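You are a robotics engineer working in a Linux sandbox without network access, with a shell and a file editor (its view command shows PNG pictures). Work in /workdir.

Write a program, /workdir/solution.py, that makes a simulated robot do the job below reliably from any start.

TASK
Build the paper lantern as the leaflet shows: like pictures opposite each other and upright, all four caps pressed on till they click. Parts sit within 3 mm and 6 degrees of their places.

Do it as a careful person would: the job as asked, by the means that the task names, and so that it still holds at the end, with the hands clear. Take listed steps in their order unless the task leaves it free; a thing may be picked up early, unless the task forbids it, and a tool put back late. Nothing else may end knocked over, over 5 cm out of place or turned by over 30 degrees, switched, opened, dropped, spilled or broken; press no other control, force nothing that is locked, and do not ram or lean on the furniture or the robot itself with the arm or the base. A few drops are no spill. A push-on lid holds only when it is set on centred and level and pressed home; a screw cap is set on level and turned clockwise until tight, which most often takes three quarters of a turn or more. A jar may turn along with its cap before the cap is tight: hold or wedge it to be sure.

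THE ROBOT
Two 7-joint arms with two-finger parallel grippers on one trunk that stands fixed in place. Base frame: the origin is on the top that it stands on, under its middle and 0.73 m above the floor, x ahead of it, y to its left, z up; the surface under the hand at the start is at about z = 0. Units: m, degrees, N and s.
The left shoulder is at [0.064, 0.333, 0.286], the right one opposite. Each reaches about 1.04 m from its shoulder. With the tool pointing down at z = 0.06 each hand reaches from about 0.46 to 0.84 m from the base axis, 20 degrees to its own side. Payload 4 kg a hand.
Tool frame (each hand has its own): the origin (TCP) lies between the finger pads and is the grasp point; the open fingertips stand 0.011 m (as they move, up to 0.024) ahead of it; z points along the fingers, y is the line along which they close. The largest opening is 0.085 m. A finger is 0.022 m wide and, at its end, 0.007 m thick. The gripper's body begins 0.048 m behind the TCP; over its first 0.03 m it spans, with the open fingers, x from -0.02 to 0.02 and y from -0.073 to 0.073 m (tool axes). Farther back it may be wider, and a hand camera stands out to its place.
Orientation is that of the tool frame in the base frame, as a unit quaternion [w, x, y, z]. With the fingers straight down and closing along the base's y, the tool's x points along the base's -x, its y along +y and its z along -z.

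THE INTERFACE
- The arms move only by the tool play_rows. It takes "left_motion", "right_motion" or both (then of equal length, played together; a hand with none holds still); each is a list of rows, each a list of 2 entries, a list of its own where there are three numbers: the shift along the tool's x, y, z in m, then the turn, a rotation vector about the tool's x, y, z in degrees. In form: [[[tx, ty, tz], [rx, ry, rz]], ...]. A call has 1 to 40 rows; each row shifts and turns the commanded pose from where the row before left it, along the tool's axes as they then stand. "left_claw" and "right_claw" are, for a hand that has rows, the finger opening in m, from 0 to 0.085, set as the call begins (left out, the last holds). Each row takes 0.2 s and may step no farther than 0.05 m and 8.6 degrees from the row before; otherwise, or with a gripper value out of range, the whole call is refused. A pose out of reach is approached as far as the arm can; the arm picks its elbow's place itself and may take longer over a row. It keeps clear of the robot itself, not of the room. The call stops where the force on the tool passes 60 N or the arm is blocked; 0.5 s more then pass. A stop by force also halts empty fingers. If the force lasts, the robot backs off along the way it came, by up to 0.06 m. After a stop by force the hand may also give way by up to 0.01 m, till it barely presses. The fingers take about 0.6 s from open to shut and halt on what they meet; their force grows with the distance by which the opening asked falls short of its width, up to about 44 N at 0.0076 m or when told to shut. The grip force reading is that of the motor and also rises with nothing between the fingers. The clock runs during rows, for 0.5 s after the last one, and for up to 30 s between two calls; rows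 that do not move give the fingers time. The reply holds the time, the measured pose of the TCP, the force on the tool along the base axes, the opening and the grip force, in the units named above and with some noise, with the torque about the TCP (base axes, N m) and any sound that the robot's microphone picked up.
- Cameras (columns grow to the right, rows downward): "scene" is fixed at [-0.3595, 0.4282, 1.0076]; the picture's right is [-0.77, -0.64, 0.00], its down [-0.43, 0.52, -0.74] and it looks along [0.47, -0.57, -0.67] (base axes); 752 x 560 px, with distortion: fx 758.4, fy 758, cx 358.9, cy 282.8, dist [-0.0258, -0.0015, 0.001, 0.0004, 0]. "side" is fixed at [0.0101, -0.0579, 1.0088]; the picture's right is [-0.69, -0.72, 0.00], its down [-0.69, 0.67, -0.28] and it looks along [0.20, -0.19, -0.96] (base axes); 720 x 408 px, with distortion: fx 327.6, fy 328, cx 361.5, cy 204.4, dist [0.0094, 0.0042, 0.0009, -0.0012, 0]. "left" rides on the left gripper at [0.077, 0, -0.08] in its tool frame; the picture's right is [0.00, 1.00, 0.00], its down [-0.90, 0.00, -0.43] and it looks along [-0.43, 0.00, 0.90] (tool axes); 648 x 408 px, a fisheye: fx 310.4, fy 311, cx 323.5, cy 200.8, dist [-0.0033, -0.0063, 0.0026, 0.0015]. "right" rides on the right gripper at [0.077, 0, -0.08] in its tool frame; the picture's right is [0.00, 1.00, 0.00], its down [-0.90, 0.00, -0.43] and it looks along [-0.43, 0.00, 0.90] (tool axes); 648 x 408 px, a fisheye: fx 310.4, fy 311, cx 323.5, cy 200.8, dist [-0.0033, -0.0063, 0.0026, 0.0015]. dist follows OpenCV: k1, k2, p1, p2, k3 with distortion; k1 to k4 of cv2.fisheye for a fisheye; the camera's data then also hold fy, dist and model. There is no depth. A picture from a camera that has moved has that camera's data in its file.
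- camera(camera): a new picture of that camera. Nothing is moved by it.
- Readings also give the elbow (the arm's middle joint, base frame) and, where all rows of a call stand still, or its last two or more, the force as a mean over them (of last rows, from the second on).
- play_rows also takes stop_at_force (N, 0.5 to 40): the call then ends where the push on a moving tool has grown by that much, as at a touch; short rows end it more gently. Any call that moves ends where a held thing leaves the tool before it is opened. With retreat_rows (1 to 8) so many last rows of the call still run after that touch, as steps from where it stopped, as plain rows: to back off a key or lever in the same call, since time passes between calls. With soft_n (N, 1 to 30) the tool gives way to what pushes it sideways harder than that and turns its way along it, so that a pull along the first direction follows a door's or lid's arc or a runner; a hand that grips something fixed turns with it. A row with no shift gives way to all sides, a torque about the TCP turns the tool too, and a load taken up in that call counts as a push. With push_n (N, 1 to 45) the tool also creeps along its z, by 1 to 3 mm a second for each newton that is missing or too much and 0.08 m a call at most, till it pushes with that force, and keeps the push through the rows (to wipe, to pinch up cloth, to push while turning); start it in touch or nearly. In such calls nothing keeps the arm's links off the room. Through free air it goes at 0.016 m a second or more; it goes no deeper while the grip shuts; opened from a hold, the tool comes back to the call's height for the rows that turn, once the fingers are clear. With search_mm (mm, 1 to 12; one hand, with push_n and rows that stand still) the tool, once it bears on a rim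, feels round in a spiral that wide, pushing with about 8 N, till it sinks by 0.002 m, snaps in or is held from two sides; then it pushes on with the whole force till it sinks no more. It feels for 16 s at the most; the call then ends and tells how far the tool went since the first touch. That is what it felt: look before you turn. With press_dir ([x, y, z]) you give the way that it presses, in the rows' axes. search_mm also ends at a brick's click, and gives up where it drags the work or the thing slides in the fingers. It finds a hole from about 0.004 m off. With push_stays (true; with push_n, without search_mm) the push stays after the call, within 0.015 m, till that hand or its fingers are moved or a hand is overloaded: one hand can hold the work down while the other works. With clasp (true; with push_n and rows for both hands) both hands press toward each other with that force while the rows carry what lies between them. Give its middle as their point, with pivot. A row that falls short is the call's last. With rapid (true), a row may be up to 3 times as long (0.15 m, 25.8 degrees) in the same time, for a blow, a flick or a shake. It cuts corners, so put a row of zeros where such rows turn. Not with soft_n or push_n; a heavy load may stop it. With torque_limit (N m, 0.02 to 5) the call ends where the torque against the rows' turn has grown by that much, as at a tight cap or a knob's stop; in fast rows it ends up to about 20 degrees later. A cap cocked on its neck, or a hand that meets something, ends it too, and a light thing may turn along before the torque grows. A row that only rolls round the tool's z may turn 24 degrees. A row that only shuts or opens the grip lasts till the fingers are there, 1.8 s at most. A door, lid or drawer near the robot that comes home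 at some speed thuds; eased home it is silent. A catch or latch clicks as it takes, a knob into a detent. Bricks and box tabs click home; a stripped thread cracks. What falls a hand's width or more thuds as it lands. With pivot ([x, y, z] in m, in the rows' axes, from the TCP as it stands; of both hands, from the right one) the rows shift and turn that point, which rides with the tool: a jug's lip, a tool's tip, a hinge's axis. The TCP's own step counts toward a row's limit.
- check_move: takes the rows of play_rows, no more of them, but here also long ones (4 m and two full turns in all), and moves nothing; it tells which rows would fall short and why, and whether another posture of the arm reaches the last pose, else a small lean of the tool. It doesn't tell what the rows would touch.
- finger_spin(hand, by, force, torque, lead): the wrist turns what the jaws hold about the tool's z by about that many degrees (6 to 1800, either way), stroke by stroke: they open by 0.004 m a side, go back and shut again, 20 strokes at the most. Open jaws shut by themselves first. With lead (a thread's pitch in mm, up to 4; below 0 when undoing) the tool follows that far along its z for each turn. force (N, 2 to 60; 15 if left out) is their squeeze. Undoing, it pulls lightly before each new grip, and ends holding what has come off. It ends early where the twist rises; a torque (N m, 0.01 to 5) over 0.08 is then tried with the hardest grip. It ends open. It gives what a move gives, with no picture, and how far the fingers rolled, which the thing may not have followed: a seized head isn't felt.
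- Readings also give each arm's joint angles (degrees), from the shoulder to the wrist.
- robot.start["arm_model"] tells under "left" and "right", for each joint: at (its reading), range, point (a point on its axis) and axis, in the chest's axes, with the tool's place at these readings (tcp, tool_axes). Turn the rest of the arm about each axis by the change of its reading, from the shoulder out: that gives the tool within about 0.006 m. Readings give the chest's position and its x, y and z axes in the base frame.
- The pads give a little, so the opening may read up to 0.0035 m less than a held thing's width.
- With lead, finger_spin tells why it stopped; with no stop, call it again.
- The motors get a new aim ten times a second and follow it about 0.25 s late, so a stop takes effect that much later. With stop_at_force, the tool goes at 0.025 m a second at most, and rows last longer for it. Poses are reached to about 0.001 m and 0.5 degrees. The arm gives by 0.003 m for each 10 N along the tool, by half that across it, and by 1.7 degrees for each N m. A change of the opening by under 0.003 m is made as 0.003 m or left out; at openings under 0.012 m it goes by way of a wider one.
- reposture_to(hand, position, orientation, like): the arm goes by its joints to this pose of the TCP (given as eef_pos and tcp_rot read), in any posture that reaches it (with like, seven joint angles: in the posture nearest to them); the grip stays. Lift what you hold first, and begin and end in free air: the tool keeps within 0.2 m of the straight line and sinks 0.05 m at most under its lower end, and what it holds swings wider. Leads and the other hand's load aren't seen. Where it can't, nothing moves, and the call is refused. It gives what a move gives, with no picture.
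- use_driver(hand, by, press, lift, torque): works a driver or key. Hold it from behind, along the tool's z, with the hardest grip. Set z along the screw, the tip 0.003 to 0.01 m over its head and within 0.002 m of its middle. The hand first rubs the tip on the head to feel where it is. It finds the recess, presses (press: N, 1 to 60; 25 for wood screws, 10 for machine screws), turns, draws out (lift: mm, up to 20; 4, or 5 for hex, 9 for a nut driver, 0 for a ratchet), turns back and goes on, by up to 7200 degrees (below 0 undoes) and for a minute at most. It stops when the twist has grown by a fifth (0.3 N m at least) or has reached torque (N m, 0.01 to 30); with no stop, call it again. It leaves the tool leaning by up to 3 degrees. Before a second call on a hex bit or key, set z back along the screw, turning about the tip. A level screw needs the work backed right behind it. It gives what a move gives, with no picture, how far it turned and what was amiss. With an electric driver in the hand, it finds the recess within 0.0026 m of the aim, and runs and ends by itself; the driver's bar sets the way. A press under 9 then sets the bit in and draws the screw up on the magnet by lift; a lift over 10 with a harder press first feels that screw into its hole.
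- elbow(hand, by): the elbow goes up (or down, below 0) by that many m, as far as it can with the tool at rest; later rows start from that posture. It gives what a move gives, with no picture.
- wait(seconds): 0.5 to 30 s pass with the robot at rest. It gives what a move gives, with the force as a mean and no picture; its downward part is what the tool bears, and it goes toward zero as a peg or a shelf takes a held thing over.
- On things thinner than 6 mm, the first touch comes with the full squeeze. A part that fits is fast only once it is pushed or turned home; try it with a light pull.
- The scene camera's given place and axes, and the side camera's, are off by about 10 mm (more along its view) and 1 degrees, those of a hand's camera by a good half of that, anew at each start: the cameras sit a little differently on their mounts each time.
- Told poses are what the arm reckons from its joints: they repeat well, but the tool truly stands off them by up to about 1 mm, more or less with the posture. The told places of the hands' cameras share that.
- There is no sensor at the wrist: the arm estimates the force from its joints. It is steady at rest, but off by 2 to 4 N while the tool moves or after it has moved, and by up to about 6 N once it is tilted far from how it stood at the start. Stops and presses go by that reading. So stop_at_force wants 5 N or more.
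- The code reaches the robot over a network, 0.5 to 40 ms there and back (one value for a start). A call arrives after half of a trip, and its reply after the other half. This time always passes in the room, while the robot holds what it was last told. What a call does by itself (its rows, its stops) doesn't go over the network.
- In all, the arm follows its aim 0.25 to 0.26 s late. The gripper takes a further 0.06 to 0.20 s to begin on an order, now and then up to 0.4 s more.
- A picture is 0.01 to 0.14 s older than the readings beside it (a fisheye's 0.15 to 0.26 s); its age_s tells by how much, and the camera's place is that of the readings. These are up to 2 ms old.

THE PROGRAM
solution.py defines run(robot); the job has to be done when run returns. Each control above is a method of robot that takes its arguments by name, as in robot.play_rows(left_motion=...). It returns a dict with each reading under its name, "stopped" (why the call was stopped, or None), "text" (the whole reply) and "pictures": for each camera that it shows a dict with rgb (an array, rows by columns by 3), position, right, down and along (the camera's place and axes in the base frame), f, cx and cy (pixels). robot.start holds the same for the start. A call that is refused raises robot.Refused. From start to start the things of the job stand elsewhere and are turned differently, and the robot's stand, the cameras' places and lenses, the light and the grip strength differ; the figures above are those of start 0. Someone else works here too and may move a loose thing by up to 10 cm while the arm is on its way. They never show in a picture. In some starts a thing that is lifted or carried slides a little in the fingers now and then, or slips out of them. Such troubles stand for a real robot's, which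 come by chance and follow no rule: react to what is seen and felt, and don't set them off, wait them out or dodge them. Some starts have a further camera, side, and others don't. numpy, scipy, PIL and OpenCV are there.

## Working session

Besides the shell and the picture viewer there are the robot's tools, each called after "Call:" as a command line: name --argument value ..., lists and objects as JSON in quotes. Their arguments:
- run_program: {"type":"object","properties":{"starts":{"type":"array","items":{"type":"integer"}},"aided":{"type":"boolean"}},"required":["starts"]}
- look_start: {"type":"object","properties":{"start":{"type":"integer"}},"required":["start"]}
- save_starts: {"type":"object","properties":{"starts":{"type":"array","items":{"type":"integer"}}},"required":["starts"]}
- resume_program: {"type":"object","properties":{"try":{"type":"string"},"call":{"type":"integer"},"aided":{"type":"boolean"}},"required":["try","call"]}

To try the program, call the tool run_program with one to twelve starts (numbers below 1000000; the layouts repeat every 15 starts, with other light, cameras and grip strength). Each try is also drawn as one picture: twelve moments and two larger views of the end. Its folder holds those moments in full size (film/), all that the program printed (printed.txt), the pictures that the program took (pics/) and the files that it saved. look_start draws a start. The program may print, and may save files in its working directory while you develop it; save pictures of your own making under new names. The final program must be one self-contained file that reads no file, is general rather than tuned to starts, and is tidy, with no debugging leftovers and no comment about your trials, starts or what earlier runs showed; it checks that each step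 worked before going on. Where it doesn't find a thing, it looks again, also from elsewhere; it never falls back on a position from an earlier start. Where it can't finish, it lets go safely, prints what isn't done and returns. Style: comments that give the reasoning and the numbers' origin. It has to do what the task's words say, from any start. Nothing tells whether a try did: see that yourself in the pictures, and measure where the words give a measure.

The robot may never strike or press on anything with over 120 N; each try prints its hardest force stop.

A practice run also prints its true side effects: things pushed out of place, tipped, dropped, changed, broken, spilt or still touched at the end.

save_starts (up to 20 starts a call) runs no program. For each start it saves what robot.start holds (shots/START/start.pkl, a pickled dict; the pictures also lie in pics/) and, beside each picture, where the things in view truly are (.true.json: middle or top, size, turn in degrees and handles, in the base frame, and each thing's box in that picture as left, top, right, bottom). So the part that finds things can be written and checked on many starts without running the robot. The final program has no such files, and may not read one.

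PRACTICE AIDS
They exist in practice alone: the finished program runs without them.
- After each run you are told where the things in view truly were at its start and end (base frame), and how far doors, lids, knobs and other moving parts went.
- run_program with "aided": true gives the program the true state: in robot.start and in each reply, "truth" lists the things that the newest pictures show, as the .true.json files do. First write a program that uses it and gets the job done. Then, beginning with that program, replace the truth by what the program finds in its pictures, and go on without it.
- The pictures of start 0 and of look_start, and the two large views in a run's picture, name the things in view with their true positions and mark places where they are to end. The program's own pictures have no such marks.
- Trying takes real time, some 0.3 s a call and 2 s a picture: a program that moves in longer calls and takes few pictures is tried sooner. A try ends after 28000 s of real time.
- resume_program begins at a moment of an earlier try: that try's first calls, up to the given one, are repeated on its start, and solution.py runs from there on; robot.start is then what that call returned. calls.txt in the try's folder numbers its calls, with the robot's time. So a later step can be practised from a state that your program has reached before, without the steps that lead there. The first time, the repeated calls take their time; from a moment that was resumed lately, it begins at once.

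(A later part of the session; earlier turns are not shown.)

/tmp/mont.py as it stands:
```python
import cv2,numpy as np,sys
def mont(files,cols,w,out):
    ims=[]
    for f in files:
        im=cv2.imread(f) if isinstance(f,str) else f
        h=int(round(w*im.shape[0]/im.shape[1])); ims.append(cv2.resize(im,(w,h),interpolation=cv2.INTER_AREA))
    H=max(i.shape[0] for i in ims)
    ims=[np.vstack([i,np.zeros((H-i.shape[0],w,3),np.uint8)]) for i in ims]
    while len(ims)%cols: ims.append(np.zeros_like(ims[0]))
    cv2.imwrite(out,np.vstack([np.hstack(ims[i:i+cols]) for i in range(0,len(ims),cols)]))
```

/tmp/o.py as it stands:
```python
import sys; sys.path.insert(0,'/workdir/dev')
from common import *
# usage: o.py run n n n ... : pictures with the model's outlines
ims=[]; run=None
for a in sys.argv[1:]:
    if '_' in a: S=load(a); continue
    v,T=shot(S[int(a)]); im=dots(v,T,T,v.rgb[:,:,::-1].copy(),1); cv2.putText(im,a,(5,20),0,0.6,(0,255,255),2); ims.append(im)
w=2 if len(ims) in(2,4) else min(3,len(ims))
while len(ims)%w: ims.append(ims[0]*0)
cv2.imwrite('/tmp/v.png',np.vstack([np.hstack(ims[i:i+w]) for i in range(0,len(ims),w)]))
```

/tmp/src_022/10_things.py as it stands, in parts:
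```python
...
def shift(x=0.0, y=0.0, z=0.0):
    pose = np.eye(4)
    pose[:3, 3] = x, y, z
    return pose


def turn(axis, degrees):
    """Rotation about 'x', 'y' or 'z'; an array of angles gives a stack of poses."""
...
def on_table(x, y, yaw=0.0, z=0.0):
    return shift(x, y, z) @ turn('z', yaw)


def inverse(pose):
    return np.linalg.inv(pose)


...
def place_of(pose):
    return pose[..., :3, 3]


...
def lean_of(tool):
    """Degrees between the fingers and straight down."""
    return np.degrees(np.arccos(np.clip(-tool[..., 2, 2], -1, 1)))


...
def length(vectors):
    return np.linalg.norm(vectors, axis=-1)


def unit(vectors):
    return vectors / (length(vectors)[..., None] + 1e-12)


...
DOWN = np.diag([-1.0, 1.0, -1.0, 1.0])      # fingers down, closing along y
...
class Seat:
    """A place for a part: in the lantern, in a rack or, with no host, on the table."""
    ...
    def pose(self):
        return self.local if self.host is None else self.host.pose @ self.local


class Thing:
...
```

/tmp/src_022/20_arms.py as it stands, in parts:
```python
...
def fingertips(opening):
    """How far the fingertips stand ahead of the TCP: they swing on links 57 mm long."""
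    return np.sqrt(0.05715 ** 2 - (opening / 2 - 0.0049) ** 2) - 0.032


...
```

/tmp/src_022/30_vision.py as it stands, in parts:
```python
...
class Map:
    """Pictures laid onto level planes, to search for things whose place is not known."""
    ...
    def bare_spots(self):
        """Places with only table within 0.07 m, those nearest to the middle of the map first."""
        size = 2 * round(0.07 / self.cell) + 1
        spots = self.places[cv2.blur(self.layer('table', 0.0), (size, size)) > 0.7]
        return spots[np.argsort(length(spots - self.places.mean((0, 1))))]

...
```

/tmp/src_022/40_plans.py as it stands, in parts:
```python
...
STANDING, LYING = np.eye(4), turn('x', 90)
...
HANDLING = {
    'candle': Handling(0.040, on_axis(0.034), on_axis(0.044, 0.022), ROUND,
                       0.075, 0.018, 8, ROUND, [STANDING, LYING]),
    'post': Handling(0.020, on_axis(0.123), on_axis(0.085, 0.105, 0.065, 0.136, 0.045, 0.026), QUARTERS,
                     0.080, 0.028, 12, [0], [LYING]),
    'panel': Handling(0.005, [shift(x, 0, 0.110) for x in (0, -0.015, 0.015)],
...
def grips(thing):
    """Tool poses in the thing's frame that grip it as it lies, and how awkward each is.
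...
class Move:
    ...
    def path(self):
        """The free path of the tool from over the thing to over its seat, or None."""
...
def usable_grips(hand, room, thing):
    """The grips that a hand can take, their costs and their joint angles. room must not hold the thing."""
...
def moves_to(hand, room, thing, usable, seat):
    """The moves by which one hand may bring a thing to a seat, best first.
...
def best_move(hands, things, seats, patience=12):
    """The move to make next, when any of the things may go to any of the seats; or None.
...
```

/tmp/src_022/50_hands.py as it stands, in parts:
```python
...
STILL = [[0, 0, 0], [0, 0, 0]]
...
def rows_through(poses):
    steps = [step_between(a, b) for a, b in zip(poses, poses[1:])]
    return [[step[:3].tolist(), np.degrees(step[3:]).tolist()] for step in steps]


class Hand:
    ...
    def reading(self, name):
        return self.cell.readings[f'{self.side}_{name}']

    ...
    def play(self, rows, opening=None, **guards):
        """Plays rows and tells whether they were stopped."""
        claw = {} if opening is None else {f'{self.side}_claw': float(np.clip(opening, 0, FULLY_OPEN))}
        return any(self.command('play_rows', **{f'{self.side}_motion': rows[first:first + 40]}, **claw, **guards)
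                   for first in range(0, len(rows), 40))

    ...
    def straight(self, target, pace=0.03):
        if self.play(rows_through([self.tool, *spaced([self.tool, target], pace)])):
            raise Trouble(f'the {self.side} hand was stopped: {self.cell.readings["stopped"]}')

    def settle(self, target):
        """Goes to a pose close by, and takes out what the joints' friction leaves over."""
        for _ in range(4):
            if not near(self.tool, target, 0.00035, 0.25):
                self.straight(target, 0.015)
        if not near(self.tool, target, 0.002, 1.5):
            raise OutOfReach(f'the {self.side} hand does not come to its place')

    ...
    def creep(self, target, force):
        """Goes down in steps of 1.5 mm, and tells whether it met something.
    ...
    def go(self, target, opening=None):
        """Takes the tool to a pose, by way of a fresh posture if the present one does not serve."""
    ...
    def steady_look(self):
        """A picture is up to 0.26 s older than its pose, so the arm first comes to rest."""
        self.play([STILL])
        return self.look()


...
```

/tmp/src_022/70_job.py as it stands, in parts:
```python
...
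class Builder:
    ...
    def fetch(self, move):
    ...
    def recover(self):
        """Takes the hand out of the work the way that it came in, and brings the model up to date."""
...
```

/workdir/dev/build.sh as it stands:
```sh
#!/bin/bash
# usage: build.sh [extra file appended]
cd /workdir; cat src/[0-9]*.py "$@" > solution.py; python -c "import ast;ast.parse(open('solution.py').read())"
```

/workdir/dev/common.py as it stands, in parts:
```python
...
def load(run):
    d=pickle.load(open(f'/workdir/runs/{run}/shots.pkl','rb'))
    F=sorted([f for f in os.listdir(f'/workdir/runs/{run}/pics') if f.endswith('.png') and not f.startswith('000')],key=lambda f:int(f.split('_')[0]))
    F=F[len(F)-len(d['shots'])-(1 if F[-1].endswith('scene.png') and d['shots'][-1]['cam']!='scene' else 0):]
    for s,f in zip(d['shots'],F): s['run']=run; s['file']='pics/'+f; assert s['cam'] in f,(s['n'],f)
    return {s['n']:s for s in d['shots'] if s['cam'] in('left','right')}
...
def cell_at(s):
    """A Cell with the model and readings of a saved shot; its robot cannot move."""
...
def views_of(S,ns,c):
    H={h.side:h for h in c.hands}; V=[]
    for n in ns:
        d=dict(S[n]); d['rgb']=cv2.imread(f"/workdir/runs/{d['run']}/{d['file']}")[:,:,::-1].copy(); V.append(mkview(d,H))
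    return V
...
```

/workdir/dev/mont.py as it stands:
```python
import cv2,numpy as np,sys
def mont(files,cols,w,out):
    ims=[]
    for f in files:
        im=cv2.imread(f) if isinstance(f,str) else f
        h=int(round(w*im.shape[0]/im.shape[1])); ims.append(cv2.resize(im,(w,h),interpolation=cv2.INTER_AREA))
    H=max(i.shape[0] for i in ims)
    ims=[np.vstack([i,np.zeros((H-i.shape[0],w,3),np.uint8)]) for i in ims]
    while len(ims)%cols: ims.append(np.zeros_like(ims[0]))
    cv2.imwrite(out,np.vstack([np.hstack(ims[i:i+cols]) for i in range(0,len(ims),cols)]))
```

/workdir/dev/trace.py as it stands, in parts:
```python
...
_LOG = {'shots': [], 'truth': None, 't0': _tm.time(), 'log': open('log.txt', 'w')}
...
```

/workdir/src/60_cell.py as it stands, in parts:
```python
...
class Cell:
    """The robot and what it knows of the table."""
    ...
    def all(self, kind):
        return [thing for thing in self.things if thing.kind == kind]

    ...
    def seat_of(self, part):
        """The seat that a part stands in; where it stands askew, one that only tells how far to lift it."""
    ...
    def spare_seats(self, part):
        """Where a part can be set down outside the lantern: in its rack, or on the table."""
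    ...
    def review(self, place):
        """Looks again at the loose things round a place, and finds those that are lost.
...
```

```bash
cd /workdir && show(){ awk -v a=$2 -v b=$3 '$1+0>=a && $1+0<=b' runs/023_start$1/log.txt | cut -c1-230; }; echo 48; show 48 722 737; echo 45; show 45 672 684; show 45 788 801; echo 46; show 46 820 827; show 46 868 878; echo 37; grep -n "slipped" -B12 runs/023_start37/printed.txt | cut -c1-200
```

```text
48
722 918.2 r command<straight<settle 1 [-0.8 -0.8 13.7]  -> [0.6359, 0.056, 0.0675] lean 0.3 yaw -29.8 F [2.5, 0.3, 3.3] op 0.0437 0.0 q [31, 68, -10, 35, 9, 78, -67] 
723 919.0 r command<straight<settle 1 [0.3 0.4 0.7]  -> [0.6359, 0.0551, 0.0661] lean 0.1 yaw -30.3 F [0.2, -1.1, 3.1] op 0.0437 0.1 q [31, 67, -10, 37, 9, 76, -67] 
724 919.7 r command<straight<settle 1 [-0.1 -0.4 -0.7]  -> [0.6356, 0.0553, 0.0668] lean 0.3 yaw -30.3 F [-0.2, -1.2, 3.1] op 0.0437 0.0 q [31, 67, -10, 37, 9, 76, -67] 
725 920.4 r command<straight<settle 1 [ 0.3 -0.3  0. ]  -> [0.6364, 0.0559, 0.0666] lean 0.4 yaw -30.3 F [1.0, -0.4, 2.8] op 0.0437 0.0 q [31, 68, -10, 35, 9, 78, -67] 
726 922.5 r command<feel<fetch 8 [-0.1  0.4 39.8]  -> [0.6362, 0.055, 0.0269] lean 0.1 yaw -29.8 F [-0.4, -1.2, 2.1] op 0.0437 0.0 q [30, 70, -11, 38, 11, 72, -68] 
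727 923.2 r command<straight<settle 1 [-0.4 -0.3  0.1]  -> [0.6362, 0.055, 0.0268] lean 0.1 yaw -30.3 F [-1.1, -0.8, 1.8] op 0.0437 0.0 q [30, 70, -11, 38, 11, 72, -68] 
728 924.0 r command<straight<settle 1 [-0.4 -0.3  0. ]  -> [0.6359, 0.0565, 0.0268] lean 0.1 yaw -30.3 F [-1.2, -0.7, 1.0] op 0.0437 0.1 q [31, 70, -11, 38, 11, 72, -68] 
729 924.8 r command<straight<settle 1 [0.6 0.9 0. ]  -> [0.636, 0.055, 0.0267] lean 0.4 yaw -30.0 F [-0.8, 0.4, 2.9] op 0.0437 0.1 q [31, 70, -11, 38, 11, 73, -68] 
730 925.8 r command<straight<settle 1 [-0.2 -0.4 -0.1]  -> [0.6362, 0.0556, 0.027] lean 0.1 yaw -30.0 F [0.0, -0.7, 3.3] op 0.0437 0.0 q [31, 70, -11, 38, 11, 72, -68] 
731 927.5 r command<grasp<fetch 4 [0. 0. 0.] 0.0 -> [0.6362, 0.0557, 0.027] lean 0.1 yaw -30.0 F [0.0, -0.8, 3.4] op 0.0215 25.6 q [31, 70, -11, 38, 11, 72, -68] 
732 928.4 r command<straight<fetch 2 [ -0.   -0.1 -28. ]  -> [0.6359, 0.0549, 0.0555] lean 0.1 yaw -30.0 F [2.0, 0.7, 1.8] op 0.0215 25.6 q [31, 68, -11, 37, 10, 75, -68] 
733 929.1 r command<steady_look<look_at_held 1 [0. 0. 0.]  -> [0.6358, 0.055, 0.0548] lean 0.1 yaw -30.0 F [2.3, 0.3, 2.1] op 0.0215 25.8 q [31, 68, -11, 37, 10, 75, -68] 
736 936.0 r command<travel<go 30 [ -54.    21.2 -193.7]  -> [0.6061, -0.1904, 0.2812] lean 25.9 yaw -38.5 F [0.4, 0.4, 1.6] op 0.0 20.6 q [1, 20, -16, 93, 5, 41, -53] stopped in row 18 (right hand): the held thing left the tool; t
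737 937.4 r command<set_fingers<recover 2 [0. 0. 0.] 0.036 -> [0.6059, -0.1902, 0.2812] lean 25.9 yaw -38.5 F [1.2, -0.1, 1.3] op 0.0359 0.1 q [1, 20, -16, 93, 5, 41, -53] 
45
672 865.4 l command<straight<settle 1 [ 0.3 -0.2  0.2]  -> [0.1638, -0.4213, 0.0638] lean 29.7 yaw -150.0 F [1.2, 1.6, -0.5] op 0.0439 0.0 q [64, 79, -42, 24, 12, 74, 76] 
673 867.5 l command<feel<fetch 8 [-0.3 -0.1 40. ]  -> [0.1466, -0.4311, 0.029] lean 30.2 yaw -150.3 F [2.0, 2.0, 1.8] op 0.0439 0.0 q [66, 82, -42, 24, 12, 71, 77] 
674 868.2 l command<straight<settle 1 [-0.2  0.  -0. ]  -> [0.1467, -0.4311, 0.0287] lean 30.2 yaw -150.7 F [1.5, 1.8, 1.1] op 0.0439 0.1 q [66, 83, -42, 23, 12, 72, 77] 
675 869.0 l command<straight<settle 1 [ 0.   0.1 -0.3]  -> [0.147, -0.4313, 0.0304] lean 29.8 yaw -150.3 F [0.9, 1.8, 1.2] op 0.0439 0.0 q [66, 82, -41, 23, 12, 72, 77] 
676 869.8 l command<straight<settle 1 [-0.7  0.4  1.3]  -> [0.1461, -0.4307, 0.0286] lean 29.9 yaw -150.4 F [1.5, 1.0, 0.0] op 0.0439 0.0 q [66, 82, -41, 23, 12, 71, 77] 
677 870.6 l command<straight<settle 1 [-0.2 -0.6 -0.5]  -> [0.1478, -0.4314, 0.0282] lean 30.3 yaw -150.8 F [1.9, 1.7, -0.2] op 0.0439 0.0 q [66, 83, -42, 22, 12, 72, 78] 
678 872.3 l command<grasp<fetch 4 [0. 0. 0.] 0.0 -> [0.1478, -0.4314, 0.0281] lean 30.3 yaw -150.8 F [2.0, 1.7, -0.2] op 0.0221 26.5 q [66, 83, -42, 22, 12, 72, 78] 
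679 873.2 l command<straight<fetch 2 [ 14.1  -0.  -24.2]  -> [0.1476, -0.4308, 0.0568] lean 30.3 yaw -150.8 F [3.8, 0.6, 3.2] op 0.0221 26.9 q [66, 81, -42, 22, 12, 74, 77] 
680 873.9 l command<steady_look<look_at_held 1 [0. 0. 0.]  -> [0.1472, -0.4307, 0.0559] lean 30.3 yaw -150.8 F [4.0, 0.4, 3.4] op 0.0221 27.1 q [66, 81, -42, 22, 12, 74, 77] 
683 875.7 l command<travel<go 14 [ -80.5   64.8 -246.6]  -> [0.2077, -0.3797, 0.1633] lean 30.3 yaw -139.7 F [0.2, 1.1, -0.5] op 0.0 20.4 q [53, 64, -44, 44, 12, 66, 65] stopped in row 5 (left hand): the held thing left the tool; 
684 877.0 l command<set_fingers<recover 2 [0. 0. 0.] 0.036 -> [0.2076, -0.3795, 0.1632] lean 30.3 yaw -139.6 F [0.7, 0.2, 0.3] op 0.0361 0.0 q [53, 64, -44, 45, 12, 66, 65] 
788 1026.4 l command<straight<settle 1 [ 0.1 -0.3 -0.9]  -> [0.1833, -0.3516, 0.0674] lean 14.8 yaw -0.1 F [2.5, 0.6, 1.1] op 0.0439 0.0 q [67, 76, -38, 24, 22, 88, -81] 
789 1027.2 l command<straight<settle 1 [ 0.4  0.6 -0.1]  -> [0.1843, -0.3526, 0.0683] lean 15.1 yaw 0.3 F [1.9, 0.6, 1.1] op 0.0439 0.2 q [67, 75, -38, 26, 22, 86, -81] 
790 1029.5 l command<feel<fetch 9 [-0.3 -0.6 41. ]  -> [0.1727, -0.3518, 0.0279] lean 15.1 yaw 0.0 F [1.0, 0.8, 3.2] op 0.0439 0.0 q [67, 77, -37, 30, 22, 81, -82] 
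791 1030.2 l command<straight<settle 1 [ 0.4  0.4 -1. ]  -> [0.1736, -0.3526, 0.0289] lean 15.1 yaw 0.0 F [0.7, 0.8, 2.7] op 0.0439 0.0 q [67, 77, -37, 29, 22, 81, -82] 
792 1030.9 l command<straight<settle 1 [-0.2 -0.4  0.2]  -> [0.1738, -0.3526, 0.029] lean 15.1 yaw 0.0 F [0.8, 0.8, 2.7] op 0.0439 0.2 q [67, 77, -37, 29, 22, 81, -82] 
793 1031.7 l command<straight<settle 1 [-0.3 -0.4  0.3]  -> [0.1732, -0.3518, 0.029] lean 14.7 yaw 0.1 F [2.0, -0.2, 3.7] op 0.0439 0.0 q [67, 77, -37, 29, 22, 81, -82] 
794 1032.4 l command<straight<settle 1 [0.2 0.4 0.2]  -> [0.1735, -0.3516, 0.0279] lean 15.1 yaw 0.0 F [1.6, -0.7, 3.7] op 0.0439 0.0 q [67, 77, -37, 30, 22, 81, -82] 
795 1034.1 l command<grasp<fetch 4 [0. 0. 0.] 0.0 -> [0.1734, -0.3516, 0.0281] lean 15.1 yaw -0.0 F [1.4, -0.8, 3.5] op 0.0216 26.9 q [67, 77, -37, 30, 22, 81, -82] 
796 1035.0 l command<straight<fetch 2 [ -7.3   0.1 -27. ]  -> [0.1739, -0.3513, 0.0568] lean 15.1 yaw -0.0 F [2.5, -0.2, 2.5] op 0.0216 26.8 q [67, 75, -37, 28, 21, 84, -82] 
797 1035.8 l command<steady_look<look_at_held 1 [0. 0. 0.]  -> [0.1736, -0.3513, 0.056] lean 15.1 yaw 0.0 F [2.3, 0.0, 2.6] op 0.0216 26.5 q [67, 75, -37, 28, 21, 84, -82] 
799 1067.4 l command<straight<rise 11 [ -81.6    0.  -303.2]  -> [0.1732, -0.3504, 0.1897] lean 15.1 yaw -0.0 F [3.5, 0.2, 2.0] op 0.0216 26.9 q [74, 74, -35, 1, 19, 108, -79] 
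800 1068.7 l command<reposture<go<deliver<advance 0   -> [0.1837, -0.3381, 0.2238] lean 13.7 yaw 1.2 F [2.9, 2.1, -1.4] op 0.0 20.2 q [72, 69, -31, 7, 15, 107, -81] stopped (left hand): the held thing left the tool; the commanded 
801 1070.1 l command<set_fingers<recover 2 [0. 0. 0.] 0.036 -> [0.1831, -0.3383, 0.2249] lean 14.1 yaw 1.2 F [2.6, 0.9, 2.1] op 0.0361 0.0 q [72, 70, -31, 5, 15, 109, -80] 
46
820 1028.0 l command<straight<settle 1 [ 0.5 -0.3  0.3]  -> [0.0483, -0.19, 0.0273] lean 0.5 yaw -149.9 F [-0.7, 0.0, -0.3] op 0.0441 0.0 q [65, 58, -47, 89, 49, 55, 22] 
821 1029.7 l command<grasp<fetch 4 [0. 0. 0.] 0.0 -> [0.0484, -0.1902, 0.027] lean 0.7 yaw -149.9 F [0.1, -0.1, 1.7] op 0.0215 20.7 q [65, 58, -47, 89, 49, 56, 22] 
822 1030.7 l command<straight<fetch 2 [ -0.1   0.3 -28. ]  -> [0.0485, -0.1895, 0.0542] lean 0.7 yaw -149.9 F [1.0, -0.5, -1.7] op 0.0215 21.2 q [65, 56, -49, 88, 47, 59, 23] 
823 1031.4 l command<steady_look<look_at_held 1 [0. 0. 0.]  -> [0.0487, -0.1896, 0.0545] lean 0.7 yaw -149.9 F [0.8, -0.6, -1.4] op 0.0215 20.8 q [65, 56, -49, 88, 47, 59, 23] 
826 1033.8 l command<travel<go 39 [ -40.2  -65.8 -153.1]  -> [0.1105, -0.064, 0.0845] lean 11.9 yaw -140.0 F [-1.2, -0.3, -0.1] op 0.0 17.1 q [52, 48, -50, 100, 37, 63, 22] stopped in row 7 (left hand): the held thing left the too
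827 1035.1 l command<set_fingers<recover 2 [0. 0. 0.] 0.036 -> [0.1105, -0.064, 0.0845] lean 11.9 yaw -140.0 F [-1.3, -0.6, -0.5] op 0.036 0.1 q [52, 48, -50, 100, 37, 63, 22] 
868 1127.5 l command<straight<settle 1 [0.7 0.  0.5]  -> [0.0826, -0.0973, 0.0286] lean 14.7 yaw -134.1 F [-0.2, 0.3, -0.9] op 0.0307 0.1 q [88, 46, -8, 98, 20, 50, 24] 
869 1128.2 l command<straight<settle 1 [-0.9  0.4  0. ]  -> [0.0831, -0.0968, 0.0286] lean 15.2 yaw -134.2 F [-0.9, 0.3, -1.1] op 0.0307 0.0 q [88, 46, -8, 98, 20, 50, 24] 
870 1128.9 l command<straight<settle 1 [-0.2  0.5 -0.2]  -> [0.0822, -0.0958, 0.0296] lean 15.2 yaw -134.2 F [-0.6, 0.5, -1.6] op 0.0307 0.1 q [89, 46, -8, 98, 20, 50, 24] 
871 1129.6 l command<straight<settle 1 [ 0.1 -0.9  0.8]  -> [0.084, -0.0962, 0.0286] lean 14.8 yaw -134.0 F [-0.8, 1.3, -1.1] op 0.0307 0.2 q [88, 46, -8, 99, 21, 49, 24] 
872 1131.1 l command<grasp<fetch 4 [0. 0. 0.] 0.0 -> [0.0839, -0.0963, 0.0286] lean 14.8 yaw -134.0 F [-0.8, 1.2, -0.9] op 0.0215 20.4 q [88, 46, -8, 99, 21, 49, 24] 
873 1132.0 l command<straight<fetch 2 [ -7.1  -0.2 -27.1]  -> [0.0838, -0.0964, 0.0569] lean 14.7 yaw -133.9 F [-0.7, -0.6, -1.9] op 0.0215 20.9 q [88, 43, -9, 98, 20, 53, 25] 
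874 1132.8 l command<steady_look<look_at_held 1 [0. 0. 0.]  -> [0.0839, -0.0964, 0.0564] lean 14.8 yaw -134.0 F [-0.7, -0.7, -2.0] op 0.0215 20.8 q [88, 43, -9, 98, 20, 53, 25] 
877 1136.2 l command<travel<go 38 [-289.1 -433.7   85.5]  -> [0.1771, -0.0361, 0.227] lean 14.6 yaw -117.2 F [-0.2, 0.5, -1.0] op 0.0 17.3 q [74, 23, -7, 95, 12, 74, 32] stopped in row 12 (left hand): the held thing left the tool;
878 1137.5 l command<set_fingers<recover 2 [0. 0. 0.] 0.036 -> [0.1775, -0.0358, 0.2273] lean 14.6 yaw -117.2 F [-0.4, 0.4, -1.0] op 0.036 0.1 q [74, 23, -7, 95, 12, 74, 32] 
37
112-    [610] check_part base(11) 0.76 by [-0.1  0.6  0. ] 0.3 err [-0.3  0.2  0.1] -0.1 t0 
113-    [610] check_part crown(1) 0.86 by [-0.1 -0.1  0.2] 0.4 err [-0.4  0.   0.3] 0.1 t0 
114-MOVE [610] t=807 left cap [ 0.313 -0.041 -0.   ] to base cost 30 lean 15/15 cpu 1.8
115-    [614] fetch cap(1) 0.87 by [-1.2  0.4  0. ] 0.0 err [-1.2 -0.5 -0. ] 0.0 t0 
116-    [629] look_at_held cap(1) 0.87 by [-0.   0.1  0.2] 0.1 err [-1.1  0.   0.4] -0.3 t1 
117-    [633] look_at_held cap(1) 0.89 by [-0.   0.   0.1] 0.0 err [-0.9  0.2  0.5] -0.3 t1 
118-    [633] look_at_held base(11) 0.68 by [-0.5  0.1  0. ] 0.0 err [-0.9  0.3  0.1] -0.1 t0 
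119-    [647] check_part base(12) 0.73 by [-0.1 -0.4  0. ] 0.1 err [-0.9 -0.2  0.1] -0.2 t0 
120-    [647] check_part cap(1) 0.82 by [-0.2 -0.2  2.2] 0.2 err [-1.1 -0.7  0.1] -0.2 t0 
121-  [661] t=860.1 play_rows  ['heard: snap'] [0.248, 0.0834, 0.2147] F [-2.5, -1.3, 20.6] 0.0 28.7
122-MOVE [663] t=862 right cap [0.251 0.175 0.   ] to base cost 1 lean 0/0 cpu 1.2
123-    [671] fetch cap(1) 0.81 by [ 0.2 -0.5  0. ] 0.0 err [ 0.1 -0.5 -0. ] -0.4 t0 
124:Going on after this: the cap slipped out of the right hand
```

```bash
cd /workdir && dev/build.sh && grep -n "slipped" -A60 runs/023_start37/printed.txt | cut -c1-150 | awk 'NR<8 || NR>45' | head -40; OPENBLAS_NUM_THREADS=1 python /tmp/c1.py 023_start37 023_start45; python - <<'E'
import sys; sys.path.insert(0,'/workdir/dev')
from common import *
for r in ('023_start37','023_start45'):
    S=load(r); s=S[list(S)[-1]]; print([(k,p[:3,3],p[:3,2]) for k,p,_,h in s['things'] if k=='cap' and h is None])
E
```

```text
124:Going on after this: the cap slipped out of the right hand
125-    [699] review panel rack(1) 0.59 by [ 3.6 -0.3 -0. ] 0.2 
126-    [699] review base(12) 0.73 by [ 0.1 -0.5  0. ] 0.2 err [-0.8 -0.6  0.1] -0.0 t0 
127-    [699] review cap(1) 0.80 by [-0.3  0.2  0. ] 0.0 err [-0.4  0.  -0. ] -0.2 t0 
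128-    [699] find cap(1) 0.37 by [-19.2 -36.4 -28. ] 0.2 err [ 0.1 -2.   0. ] 0.0 t153 
129-    [699] find cap(1) 0.69 by [-0.3  0.5  5.6] 1.9 err [-0.2 -1.5  5.6] -0.1 t153 
130-    [699] find cap(1) 0.45 by [ 0.4  1.1 -5.6] 178.1 err [ 0.2 -0.4  0. ] 0.2 t153 
169-    [699] find cap(1) 0.00 by [-0.   0.  13.8] 0.0 err [-48.4 149.   13.8] 0.0 t0 
170-    [699] find cap(1) 0.00 by [  2.1  -2.1 -13.8] 45.0 err [-46.3 146.9   0. ] 0.0 t0 
171-    [699] find cap(1) 0.00 by [ 0.  -0.  13.8] 0.0 err [-46.3 146.9  13.8] 0.0 t0 
172-    [699] find cap(1) 0.00 by [ -2.1   2.1 -13.8] 45.0 err [-48.4 149.    0. ] 0.0 t0 
173-    [699] find cap(1) 0.00 by [ 0.  -0.  13.8] 0.0 err [-48.4 149.   13.8] 0.0 t0 
174-    [699] find cap(1) 0.00 by [  2.1   2.1 -13.8] 45.0 err [-46.3 151.1   0. ] -0.0 t0 
175-    [699] find cap(1) 0.00 by [ 0.   0.  13.8] 0.0 err [-46.3 151.1  13.8] -0.0 t0 
176-    [699] find cap(1) 0.00 by [ -2.1  -2.1 -13.7] 98.4 err [-48.4 149.    0. ] 0.0 t0 
177-    [699] find cap(1) 0.00 by [-0.   2.  15.8] 40.0 err [-48.4 151.   15.9] 0.0 t0 
178-    [699] find cap(1) 0.00 by [ -0.   -2.  -15.8] 96.7 err [-48.4 149.    0. ] 0.0 t0 
179-    [699] find cap(1) 0.00 by [-2.   0.  15.8] 40.0 err [-50.4 149.   15.9] 0.0 t0 
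180-    [699] find cap(1) 0.00 by [  2.   -0.  -15.8] 96.7 err [-48.4 149.    0. ] 0.0 t0 
181-    [699] find cap(1) 0.00 by [ 0.  -2.  15.8] 40.0 err [-48.4 147.   15.9] 0.0 t0 
182-    [699] find cap(1) 0.00 by [  0.    2.  -15.8] 96.7 err [-48.4 149.    0. ] 0.0 t0 
183-    [699] find cap(1) 0.00 by [ 2.   0.  15.8] 40.0 err [-46.4 149.   15.9] 0.0 t0 
184-    [699] find cap(1) 0.01 by [-30.2  25.4   0. ] 0.0 err [-78.6 174.4   0. ] -0.0 t0 
023_start37 press the caps [0.248 0.084 0.18 ] [0. 0. 1.] [0.998 0.063 0.   ] [([0.232, 0.14, 0.011], 153)]
   left grips 108 usable 69 [0.0, 15.0, 30.0, 45.0, 60.0] moves [] spare 16
   right grips 108 usable 68 [0.0, 15.0, 30.0, 45.0, 60.0] moves [] spare 14
023_start45 press the caps [ 0.3   -0.112  0.18 ] [0. 0. 1.] [0.91  0.415 0.   ] []
   left grips 108 usable 64 [0.0, 15.0, 30.0, 45.0, 60.0] moves [] spare 16
   right grips 108 usable 70 [0.0, 15.0, 30.0, 45.0, 60.0] moves [] spare 16
[('cap', array([0.232, 0.134, 0.021]), array([ 0.027,  0.588, -0.809]))]
[('cap', array([ 0.  , -0.06,  0.  ]), array([-0.,  0.,  1.]))]
```

```bash
cd /workdir && cat > /tmp/c3.py <<'E'
import sys; sys.path.insert(0,'/workdir/dev')
from common import *
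for r in sys.argv[1:]:
    S=load(r); ns=list(S); n=ns[-1]; c=cell_at(S[n]); b=Builder(c)
    c.spots=Map(views_of(S,ns[:8],c),[],(0.4,0),0.6,0.02).bare_spots()
    th=[t for t in c.all('cap') if t.host is None][0]; th.strayed=True
    print(r,len(grips(th)[0]),th.pose)
    for h in c.hands:
        room=h.room([th],planning=True); u=usable_grips(h,room,th)
        print('  ',h.side,'usable',len(u[0]),sorted(set(np.round(lean_of(th.pose@u[0])).tolist())))
        for s in c.spare_seats(th):
            M=list(moves_to(h,room,th,u,s))
            if M: print('     ',place_of(s.pose),s.pose[:3,2],len(M))
E
OPENBLAS_NUM_THREADS=1 python /tmp/c3.py 023_start37 023_start45 | head -60; python /tmp/o.py 023_start37 $(python - <<'E'
import sys; sys.path.insert(0,'/workdir/dev')
from common import *
S=load('023_start37'); print(*[n for n in S if n>699][:4])
E
)
```

```text
023_start37 330 [[-1.     0.002  0.027  0.232]
 [ 0.018  0.809  0.588  0.134]
 [-0.021  0.588 -0.809  0.021]
 [ 0.     0.     0.     1.   ]]
   left usable 0 []
   right usable 3 [24.0]
023_start45 276 [[ 1.    -0.001 -0.     0.   ]
 [ 0.001  1.     0.    -0.06 ]
 [-0.    -0.     1.     0.   ]
 [ 0.     0.     0.     1.   ]]
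   left usable 0 []
   right usable 0 []
```

View /tmp/v.png

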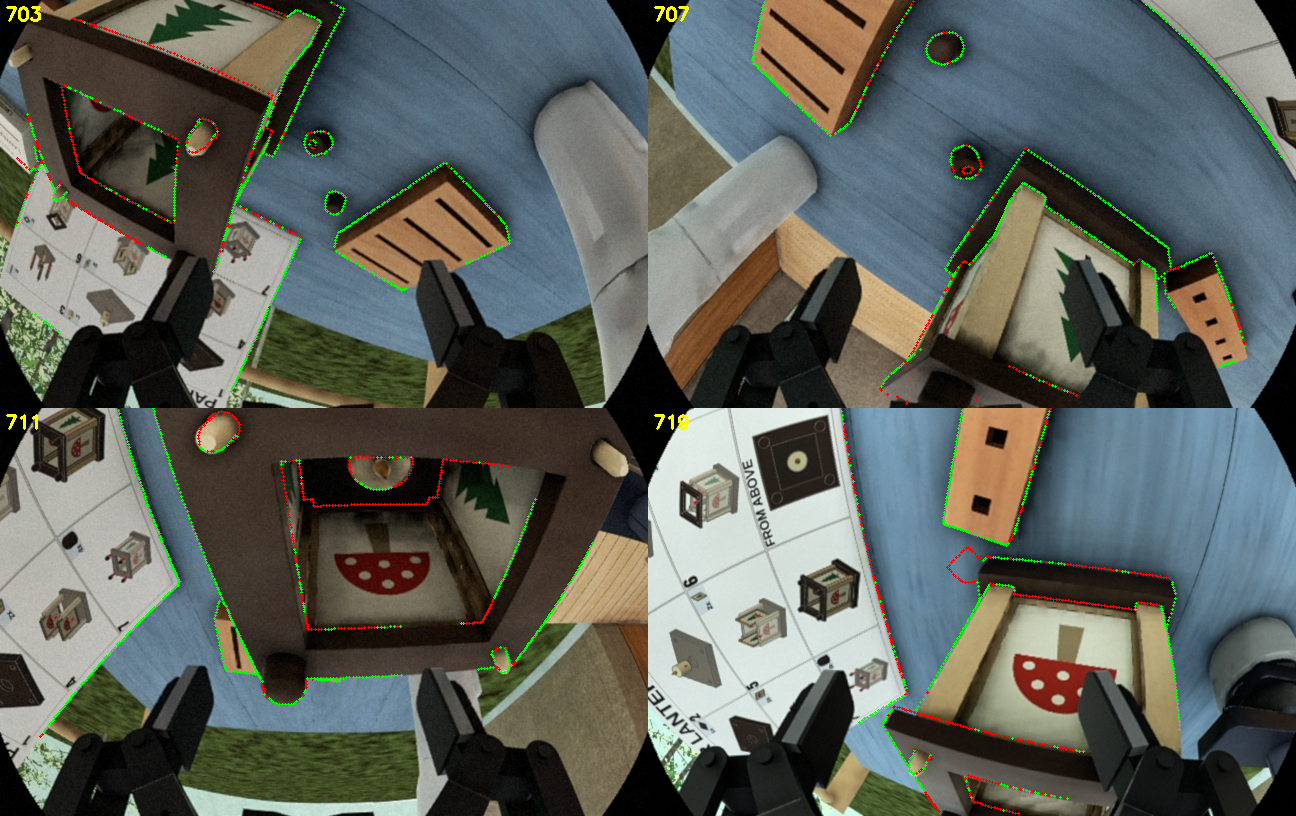

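```bash
cd /workdir && cat > dev/exp_panel.py <<'E'


def _truth(name):
    return [(x['centre'], x['yaw'], x['tilt'], x['size']) for x in _LOG['spy'].r.camera(camera='scene').get('truth') if name in x['name']]
def _build(self):
    cell = self.cell
    HANDLING['panel'].rests = [STANDING]
    part = cell.all('panel')[0]
    spare = [s for s in cell.spare_seats(part) if s.host is None and place_of(s.pose)[0] > 0.3]
    print('spare', [place_of(s.pose) for s in spare])
    move = self.move = best_move(cell.hands, [part], spare[:1]); hand = move.hand
    self.fetch(move)
    hand.go(shift(z=0.02) @ move.goal @ hand.grip)
    hand.straight(hand.tool @ turn('x', 15))
    try: hand.play([STILL] * 5, 0.085)
    except Trouble as t: print(t)
    hand.straight(shift(z=0.05) @ hand.tool)
    self.move = None; print(_truth('panel')); self.recover()
    print('found', part.pose, _truth('panel'))
    for local in (shift(0, 0, 0.130 - 0.0045), shift(0.052 - 0.0045, 0, 0.065), shift(0, 0, 0.0045)):
        p = place_of(part.pose @ local); d = p - part.middle; yaw = np.degrees(np.arctan2(d[1], d[0])) + 90
        for y in (yaw, yaw + 180):
            tool = on_table(p[0], p[1], y, fingertips(0.022)) @ DOWN
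            try: hand.go(shift(z=0.06) @ tool, 0.022); break
            except Trouble as t: print(t)
        hand.steady_look()
        hand.settle(shift(z=0.012) @ tool)
        hit = hand.creep(shift(z=-0.004) @ tool, 3)
        print('touch', hit, 'tip height', hand.tool[2, 3] - fingertips(0.022), hand.reading('contact_force'))
        hand.play([STILL] * 5, 0)
        print('closed', hand.reading('opening'), hand.reading('grasp_force'), hand.reading('contact_force'), hand.tool[2, 3] - fingertips(0.009)); hand.steady_look()
        hand.straight(shift(z=0.05) @ hand.tool, 0.01)
        print('lifted', hand.reading('opening'), hand.reading('grasp_force'), _truth('panel')); hand.steady_look()
        if hand.reading('opening') > 0.003:
            hand.straight(shift(z=0.12) @ hand.tool, 0.03); hand.straight(hand.tool @ turn('x', 45)); hand.steady_look()
            print('turned', hand.reading('opening'), hand.reading('grasp_force'), _truth('panel'))
            break
        cell.review(part.place)
    raise SystemExit
Builder.build = _build
E
dev/build.sh dev/trace.py dev/exp_panel.py
```

```text
(no output)
```

Call:
run_program --starts '[3]' --aided true

```text
start 3: the program ran to its end; ended at 309 s after 204 calls; force stops 0; side effects: none; picture: runs/024_start3/film.png
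truly, at the start (base frame, m): lantern base middle [0.468, 0.016, 0.013], turned 157.0 degrees; battery candle middle [0.621, -0.165, 0.036], turned -122.0 degrees; grooved post middle [0.37, 0.16, 0.095], turned 90.0 degrees; grooved post middle [0.37, 0.21, 0.095], turned -180.0 degrees; grooved post middle [0.37, 0.26, 0.095], turned 90.0 degrees; grooved post middle [0.37, 0.31, 0.095], turned 0.0 degrees; toadstool panel middle [0.506, -0.322, 0.071], turned 57.0 degrees; fir panel middle [0.468, -0.297, 0.071], turned 57.0 degrees; toadstool panel middle [0.393, -0.249, 0.071], turned 57.0 degrees; fir panel middle [0.431, -0.273, 0.071], turned 57.0 degrees; crown frame middle [0.51, 0.35, 0.006], turned 96.0 degrees; post cap middle [0.639, 0.172, 0.011], turned 50.0 degrees; post cap middle [0.618, -0.009, 0.011], turned 107.0 degrees; post cap middle [0.409, -0.129, 0.011], turned -164.0 degrees; post cap middle [0.636, 0.055, 0.011], turned 165.0 degrees; panel rack middle [0.451, -0.286, 0.014], turned 57.0 degrees
truly, at the end (base frame, m): lantern base middle [0.468, 0.016, 0.013], turned 157.0 degrees; battery candle middle [0.621, -0.165, 0.036], turned -122.0 degrees; grooved post middle [0.37, 0.16, 0.095], turned 90.0 degrees; grooved post middle [0.37, 0.21, 0.095], turned -180.0 degrees; grooved post middle [0.37, 0.26, 0.095], turned 90.0 degrees; grooved post middle [0.37, 0.31, 0.095], turned 0.0 degrees; toadstool panel middle [0.535, -0.154, 0.003], turned -4.0 degrees; fir panel middle [0.467, -0.297, 0.071], turned 57.0 degrees; toadstool panel middle [0.392, -0.248, 0.071], turned 57.0 degrees; fir panel middle [0.43, -0.272, 0.071], turned 57.0 degrees; crown frame middle [0.51, 0.35, 0.006], turned 96.0 degrees; post cap middle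 [0.639, 0.172, 0.011], turned 50.0 degrees; post cap middle [0.618, -0.009, 0.011], turned 107.0 degrees; post cap middle [0.409, -0.129, 0.011], turned -164.0 degrees; post cap middle [0.636, 0.055, 0.011], turned 165.0 degrees
```

```bash
cd /workdir && grep -v "^END" runs/024_start3/printed.txt | tail -42 | cut -c1-260; ls runs/024_start3/pics | tail -14
```

```text
    [104] search candle(1) 0.61 by [16.6  6.2  0. ] 0.8 err [-0.4 -0.8  0. ] -0.2 t0 
    [104] search cap(1) 0.84 by [ 0.9 -1.8  0. ] 0.3 err [-0.1 -0.8 -0. ] 0.3 t0 
    [104] search cap(1) 0.83 by [ 2.  -1.3  0. ] 0.2 err [-0.  -0.3 -0. ] -0.2 t0 
    [104] search cap(1) 0.77 by [-0.7  0.2  0. ] 0.1 err [ 0.3  0.2 -0. ] -0.1 t0 
    [104] search cap(1) 0.83 by [-0.1 -1.2  0. ] 0.3 err [-0.1 -0.2 -0. ] 0.3 t0 
    [108] inspect post rack(5) 0.87 by [-0.3 -1.  -0. ] 0.2 
    [112] inspect post rack(5) 0.83 by [0.1 0.3 0. ] 0.1 
    [120] inspect panel rack(5) 0.67 by [-2.2  1.   0. ] 0.4 err [-3.8  1.9  0. ] 0.1 t0 
    [127] inspect panel rack(5) 0.67 by [ 0.9 -0.4  0. ] 0.0 err [-2.9  1.5  0. ] 0.2 t0 
spare [array([ 0.516, -0.12 ,  0.   ]), array([0.516, 0.14 , 0.   ]), array([ 0.616, -0.06 ,  0.   ]), array([0.616, 0.1  , 0.   ]), array([0.576, 0.22 , 0.   ]), array([ 0.596, -0.22 ,  0.   ])]
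    [131] fetch panel rack(5) 0.84 by [-0.3  0.2  0. ] 0.0 err [-0.3 -0.1  0. ] 0.3 t0 
    [131] fetch panel(1) 0.87 by [-0.2 -0.1 -0. ] 0.2 err [-1.6  0.7 -0. ] 0.2 t2 toadstool
    [146] look_at_held panel(1) 0.99 by [ 0.  -0.3  0.1] 0.1 err [ 0.3 -1.1  0.3] 0.2 t0 toadstool
the panel slipped out of the right hand
[([0.534, -0.155, 0.003], -4.0, 90, [0.104, 0.005, 0.13]), ([0.467, -0.297, 0.071], 57.0, 0, [0.104, 0.005, 0.13]), ([0.392, -0.248, 0.071], 57.0, 0, [0.104, 0.005, 0.13]), ([0.43, -0.272, 0.071], 57.0, 0, [0.104, 0.005, 0.13]), ([0.448, -0.285, 0.014], 57.0, 
    [166] review panel rack(4) 0.80 by [ 0.6 -1.1  0. ] 0.2 err [ 3.3 -2.3  0. ] 0.5 t0 
    [166] review base(1) 0.88 by [-0.3  0.5 -0. ] 0.1 err [-0.9 -0.2  0.1] -0.3 t0 
    [166] review candle(1) 0.80 by [ 0.9 -0.6  0. ] 0.0 err [ 0.6 -1.4  0. ] -0.2 t0 
    [166] review cap(1) 0.80 by [-0.   0.5  0. ] 0.0 err [-0.2 -0.2 -0. ] 0.3 t0 
    [166] review cap(1) 0.78 by [0.7 0.5 0. ] 0.0 err [ 0.6  0.1 -0. ] -0.2 t0 
    [166] review cap(1) 0.80 by [0.8 0.1 0. ] 0.0 err [ 0.7 -0.1 -0. ] 0.3 t0 
    [166] review panel(1) 0.96 by [-0.2  0.  -0. ] 0.0 err [ 0.2 -0.6 -0. ] 0.3 t0 fir
    [166] review panel(1) 0.96 by [ 0. -0. -0.] 0.4 err [-1.  -1.3 -0. ] 0.6 t0 fir
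    [166] review panel(1) 0.91 by [-0.  0. -0.] 0.4 err [-0.9 -1.  -0. ] 0.4 t0 toadstool
    [166] find panel(1) 0.94 by [ 18.3 -51.2 -83.8] 104.9 err [ 0.5 -0.8 -0.3] -0.2 t90 toadstool
    [166] find panel(1) 0.02 by [-109.6   11.1   49.3] 90.0 err [ 32.9 103.3 -19. ] -62.7 t0 toadstool
    [166] find panel(1) 0.07 by [ -5.  -10.3  69.8] 26.5 err [27.9 93.  50.8] -48.7 t0 toadstool
    [166] find panel(1) 0.08 by [  70.6 -134.7  -56.8] 137.5 err [23.4  7.3 -6. ] -5.1 t0 fir
    [166] find panel(1) 0.32 by [19.4 -1.8 13.8] 30.6 err [42.8  5.5  7.8] -1.0 t0 fir
    [178] confirm panel(1) 0.79 by [-0.3  0.4  0. ] 0.0 err [ 0.1 -0.4 -0.3] -0.2 t90 toadstool
    [178] confirm panel(1) 0.86 by [ 0.6 -0.  -0.1] 1.0 err [ 0.8 -0.4 -0.4] -0.1 t90 toadstool
found [[ 0.997 -0.018  0.072  0.53 ]
 [-0.072 -0.001  0.997 -0.22 ]
 [-0.018 -1.    -0.002  0.003]
 [ 0.     0.     0.     1.   ]] [([0.534, -0.155, 0.003], -4.0, 90, [0.104, 0.005, 0.13]), ([0.467, -0.297, 0.071], 57.0, 0, [0.104, 0.005, 0.13]), ([0.392, -0.248, 0.071], 57.0, 0, [0.104, 0.005, 0.13]), ([0.43, -0.272, 0.071], 57.0, 0, [0.104, 0.005, 0.13]),
touch True tip height 0.004276479341737374 [-1.7, 0.5, 4.8]
closed 0.0 21.5 [1.4, -0.3, 5.4] 0.003551399842165865
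  [197] t=300.3 play_rows stopped in row 3 (right hand): the held thing left the tool; [] [0.5394, -0.0947, 0.0426] F [1.8, 1.8, -0.6] 0.0 25.7
Cannot finish: the right hand was stopped: stopped in row 3 (right hand): the held thing left the tool; the commanded pose is now the measured one
Not done: put in 1 candle, put in 4 post, put in 2 toadstool panel, put in 2 fir panel, put in 1 crown, put in 4 cap
real time 156 s, cpu 42 s
                                                                                                                                                                                                                                                                    
201_right.json
201_right.png
205_right.json
205_right.png
209_right.json
209_right.png
210_scene.json
210_scene.png
214_right.json
214_right.png
229_right.json
229_right.png
235_scene.json
235_scene.png
```

```bash
cd /workdir && sed -n '195,215p' runs/024_start3/calls.txt | cut -c1-160; cat > dev/resume.py <<'E'


# ===== development: go on from a saved model =====
def restored(robot, run, n):
    shots = _pk.load(open('/workdir/runs/%s/shots.pkl' % run, 'rb'))['shots']
    s = [x for x in shots if x['n'] <= n and x['cam'] != 'scene'][-1]
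    start = dict(_pk.load(open('/workdir/shots/0/start.pkl', 'rb'))); start.update(robot.start); robot.start = start
    c = Cell(robot); c.readings = robot.last = robot.wait(seconds=0.5); T = []
    for k, p, pic, host in s['things']: t = Thing(k, p.copy()); t.picture = pic; T.append(t)
    c.things = T
    for t, x in zip(T, s['things']):
        if x[3] is not None: t.seat = Seat(T[x[3]], inverse(T[x[3]].pose) @ t.pose, 0.014); t.seat = c.seat_of(t) or t.seat
        t.strayed = t.pose[2, 2] < 0.95
    for h, m in zip(c.hands, s['mounts']): h.mount = m.copy(); h.doubt = 0.003
    g = np.array([(x, y) for x in np.arange(0.1, 0.6, 0.02) for y in np.arange(-0.6, 0.6, 0.02)]); c.spots = g[np.argsort(length(g - (0.4, 0)))]
    return c
def _truth(name, far=0.02):
    return [(x['centre'], x['yaw'], x['tilt']) for x in _LOG['spy'].r.camera(camera='scene').get('truth') if name in x['name'] and x['tilt'] > 3]
E
cat > dev/exp2.py <<'E'

def _run(robot):
    cell = restored(robot, '024_start3', 190); hand = cell.hands[1]
    part = [p for p in cell.all('panel') if p.strayed][0]
    def at(x, z, yaw, h, opening):
        p = place_of(part.pose @ shift(x, 0, z)); return on_table(p[0], p[1], -4 + yaw, h + fingertips(opening)) @ DOWN
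    hand.go(at(0, 0.1, 0, 0.05, 0), 0)
    for name, x, z in (('table', 0, 0.150), ('bar', 0, 0.1295), ('paper', 0, 0.08)):
        hand.settle(at(x, z, 0, 0.012, 0)); hand.creep(at(x, z, 0, -0.004, 0), 3)
        print(name, hand.tool[2, 3] - fingertips(0), hand.reading('contact_force')); hand.straight(at(x, z, 0, 0.02, 0))
    print(_truth('panel'))
    # push and lift without a stop
    hand.settle(at(0, 0.145, 0, 0.015, 0)); hand.creep(at(0, 0.145, 0, -0.004, 0), 2); hand.settle(shift(z=0.0015) @ hand.tool)
    h = hand.tool[2, 3] - fingertips(0)
    hand.straight(at(0, 0.133, 0, h, 0), 0.003); print('pushed', _truth('panel'))
    hand.straight(at(0, 0.113, 0, h + 0.012, 0), 0.004); print('raised', _truth('panel')); hand.steady_look()
    hand.straight(shift(z=0.05) @ hand.tool)
    cell.review(part.place)
    # corner pinch
    for sx in (1, -1):
        c = place_of(part.pose @ shift(sx * 0.052, 0, 0.13)); d = unit(part.pose[:3, :3] @ (sx, 0, 1)); p = c - 0.022 * d
        tool = on_table(p[0], p[1], np.degrees(np.arctan2(d[1], d[0])), fingertips(0.066) + h) @ DOWN
        try: hand.go(shift(z=0.05) @ tool, 0.08)
        except Trouble as t: print(t); continue
        hand.settle(shift(z=0.003) @ tool); hand.play([STILL] * 3, 0.07); hand.settle(tool); hand.steady_look()
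        hand.play([STILL] * 3, 0.058); print('pinch', hand.reading('opening'), hand.reading('grasp_force'), _truth('panel'))
        hand.play(rows_through([hand.tool, shift(z=0.02) @ hand.tool])); print('lift', hand.reading('opening'), hand.reading('grasp_force'), _truth('panel')); hand.steady_look()
        break
E
dev/build.sh dev/trace.py dev/resume.py dev/exp2.py
```

```text
195 296.4 s play_rows
196 298.8 s play_rows
197 299.5 s play_rows
198 299.5 s camera
199 300.3 s play_rows
200 300.3 s check_move
201 303.2 s play_rows
202 306.4 s reposture_to
203 309.3 s reposture_to
204 309.3 s camera
```

```bash
cd /workdir && sed -n '174,190p' runs/024_start3/calls.txt | cut -c1-160; awk '$1>=174 && $1<=190' runs/024_start3/log.txt | cut -c1-150; ls runs/024_start3
```

```text
174 276.0 s play_rows
175 276.0 s camera
176 276.2 s check_move
177 279.9 s play_rows
178 280.6 s play_rows
179 280.6 s camera
180 281.1 s camera
181 281.2 s check_move
182 284.5 s play_rows
183 285.2 s play_rows
184 285.2 s camera
185 286.5 s play_rows
186 287.2 s play_rows
187 288.0 s play_rows
188 288.7 s play_rows
189 289.8 s play_rows
190 290.9 s play_rows
176 279.9 r command<travel<go 16 [-15.7  43.8  -2.7] 0.085 -> [0.5344, -0.2169, 0.1397] lean 23.8 yaw -90.1 F [-0.4, -1.1, -0.2] op 0.0851 0.1 q [8, 3
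177 280.6 r command<steady_look<view_of 1 [0. 0. 0.]  -> [0.5344, -0.2168, 0.1395] lean 23.8 yaw -90.1 F [-0.3, -1.2, -0.2] op 0.0851 0.1 q [8, 35, 14
180 284.5 r command<travel<go 14 [-114.6  -90.6   83.9] 0.022 -> [0.539, -0.0948, 0.0853] lean 0.1 yaw -4.0 F [0.6, -0.4, 0.5] op 0.0224 0.0 q [29, 43
181 285.2 r command<steady_look<_build 1 [0. 0. 0.]  -> [0.5392, -0.0951, 0.0851] lean 0.2 yaw -4.1 F [0.7, -0.4, 0.5] op 0.0224 0.0 q [29, 43, 6, 86,
183 286.5 r command<straight<settle 4 [-0.   0.1 48.3]  -> [0.5391, -0.0954, 0.0362] lean 0.2 yaw -4.1 F [-0.2, 0.7, -1.5] op 0.0224 0.0 q [29, 48, 5,
184 287.2 r command<straight<settle 1 [-0.  -0.3 -0.6]  -> [0.5387, -0.0945, 0.0376] lean 0.5 yaw -4.1 F [0.3, 0.3, -2.2] op 0.0224 0.1 q [30, 48, 6, 
185 288.0 r command<straight<settle 1 [0.4 0.6 0.8]  -> [0.5393, -0.0953, 0.0363] lean 0.2 yaw -4.1 F [-0.8, -0.3, -2.3] op 0.0224 0.0 q [29, 48, 5, 8
186 288.7 r command<straight<settle 1 [-0.2 -0.2 -0.5]  -> [0.5392, -0.0953, 0.0371] lean 0.2 yaw -4.1 F [-0.1, 0.7, -1.9] op 0.0224 0.0 q [29, 48, 5,
187 289.8 r command<creep<_build 3 [-0.  -0.   1.5]  -> [0.5395, -0.0953, 0.035] lean 0.2 yaw -4.1 F [0.6, 0.4, -1.6] op 0.0224 0.1 q [29, 48, 5, 88, 
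188 290.9 r command<creep<_build 3 [-0.  -0.   1.5]  -> [0.5393, -0.0954, 0.0343] lean 0.2 yaw -4.1 F [0.5, 0.6, -2.4] op 0.0224 0.0 q [29, 48, 5, 88,
189 292.0 r command<creep<_build 3 [-0.  -0.   1.5]  -> [0.5393, -0.0952, 0.032] lean 0.2 yaw -4.1 F [0.5, 1.0, -0.9] op 0.0224 0.2 q [29, 48, 5, 88, 
190 293.1 r command<creep<_build 3 [-0.  -0.   1.5]  -> [0.5393, -0.0953, 0.0308] lean 0.2 yaw -4.1 F [-0.4, 1.6, -0.5] op 0.0224 0.1 q [29, 48, 5, 88
calls.txt
film
film.png
log.txt
pics
printed.txt
shots.pkl
solution.py
```

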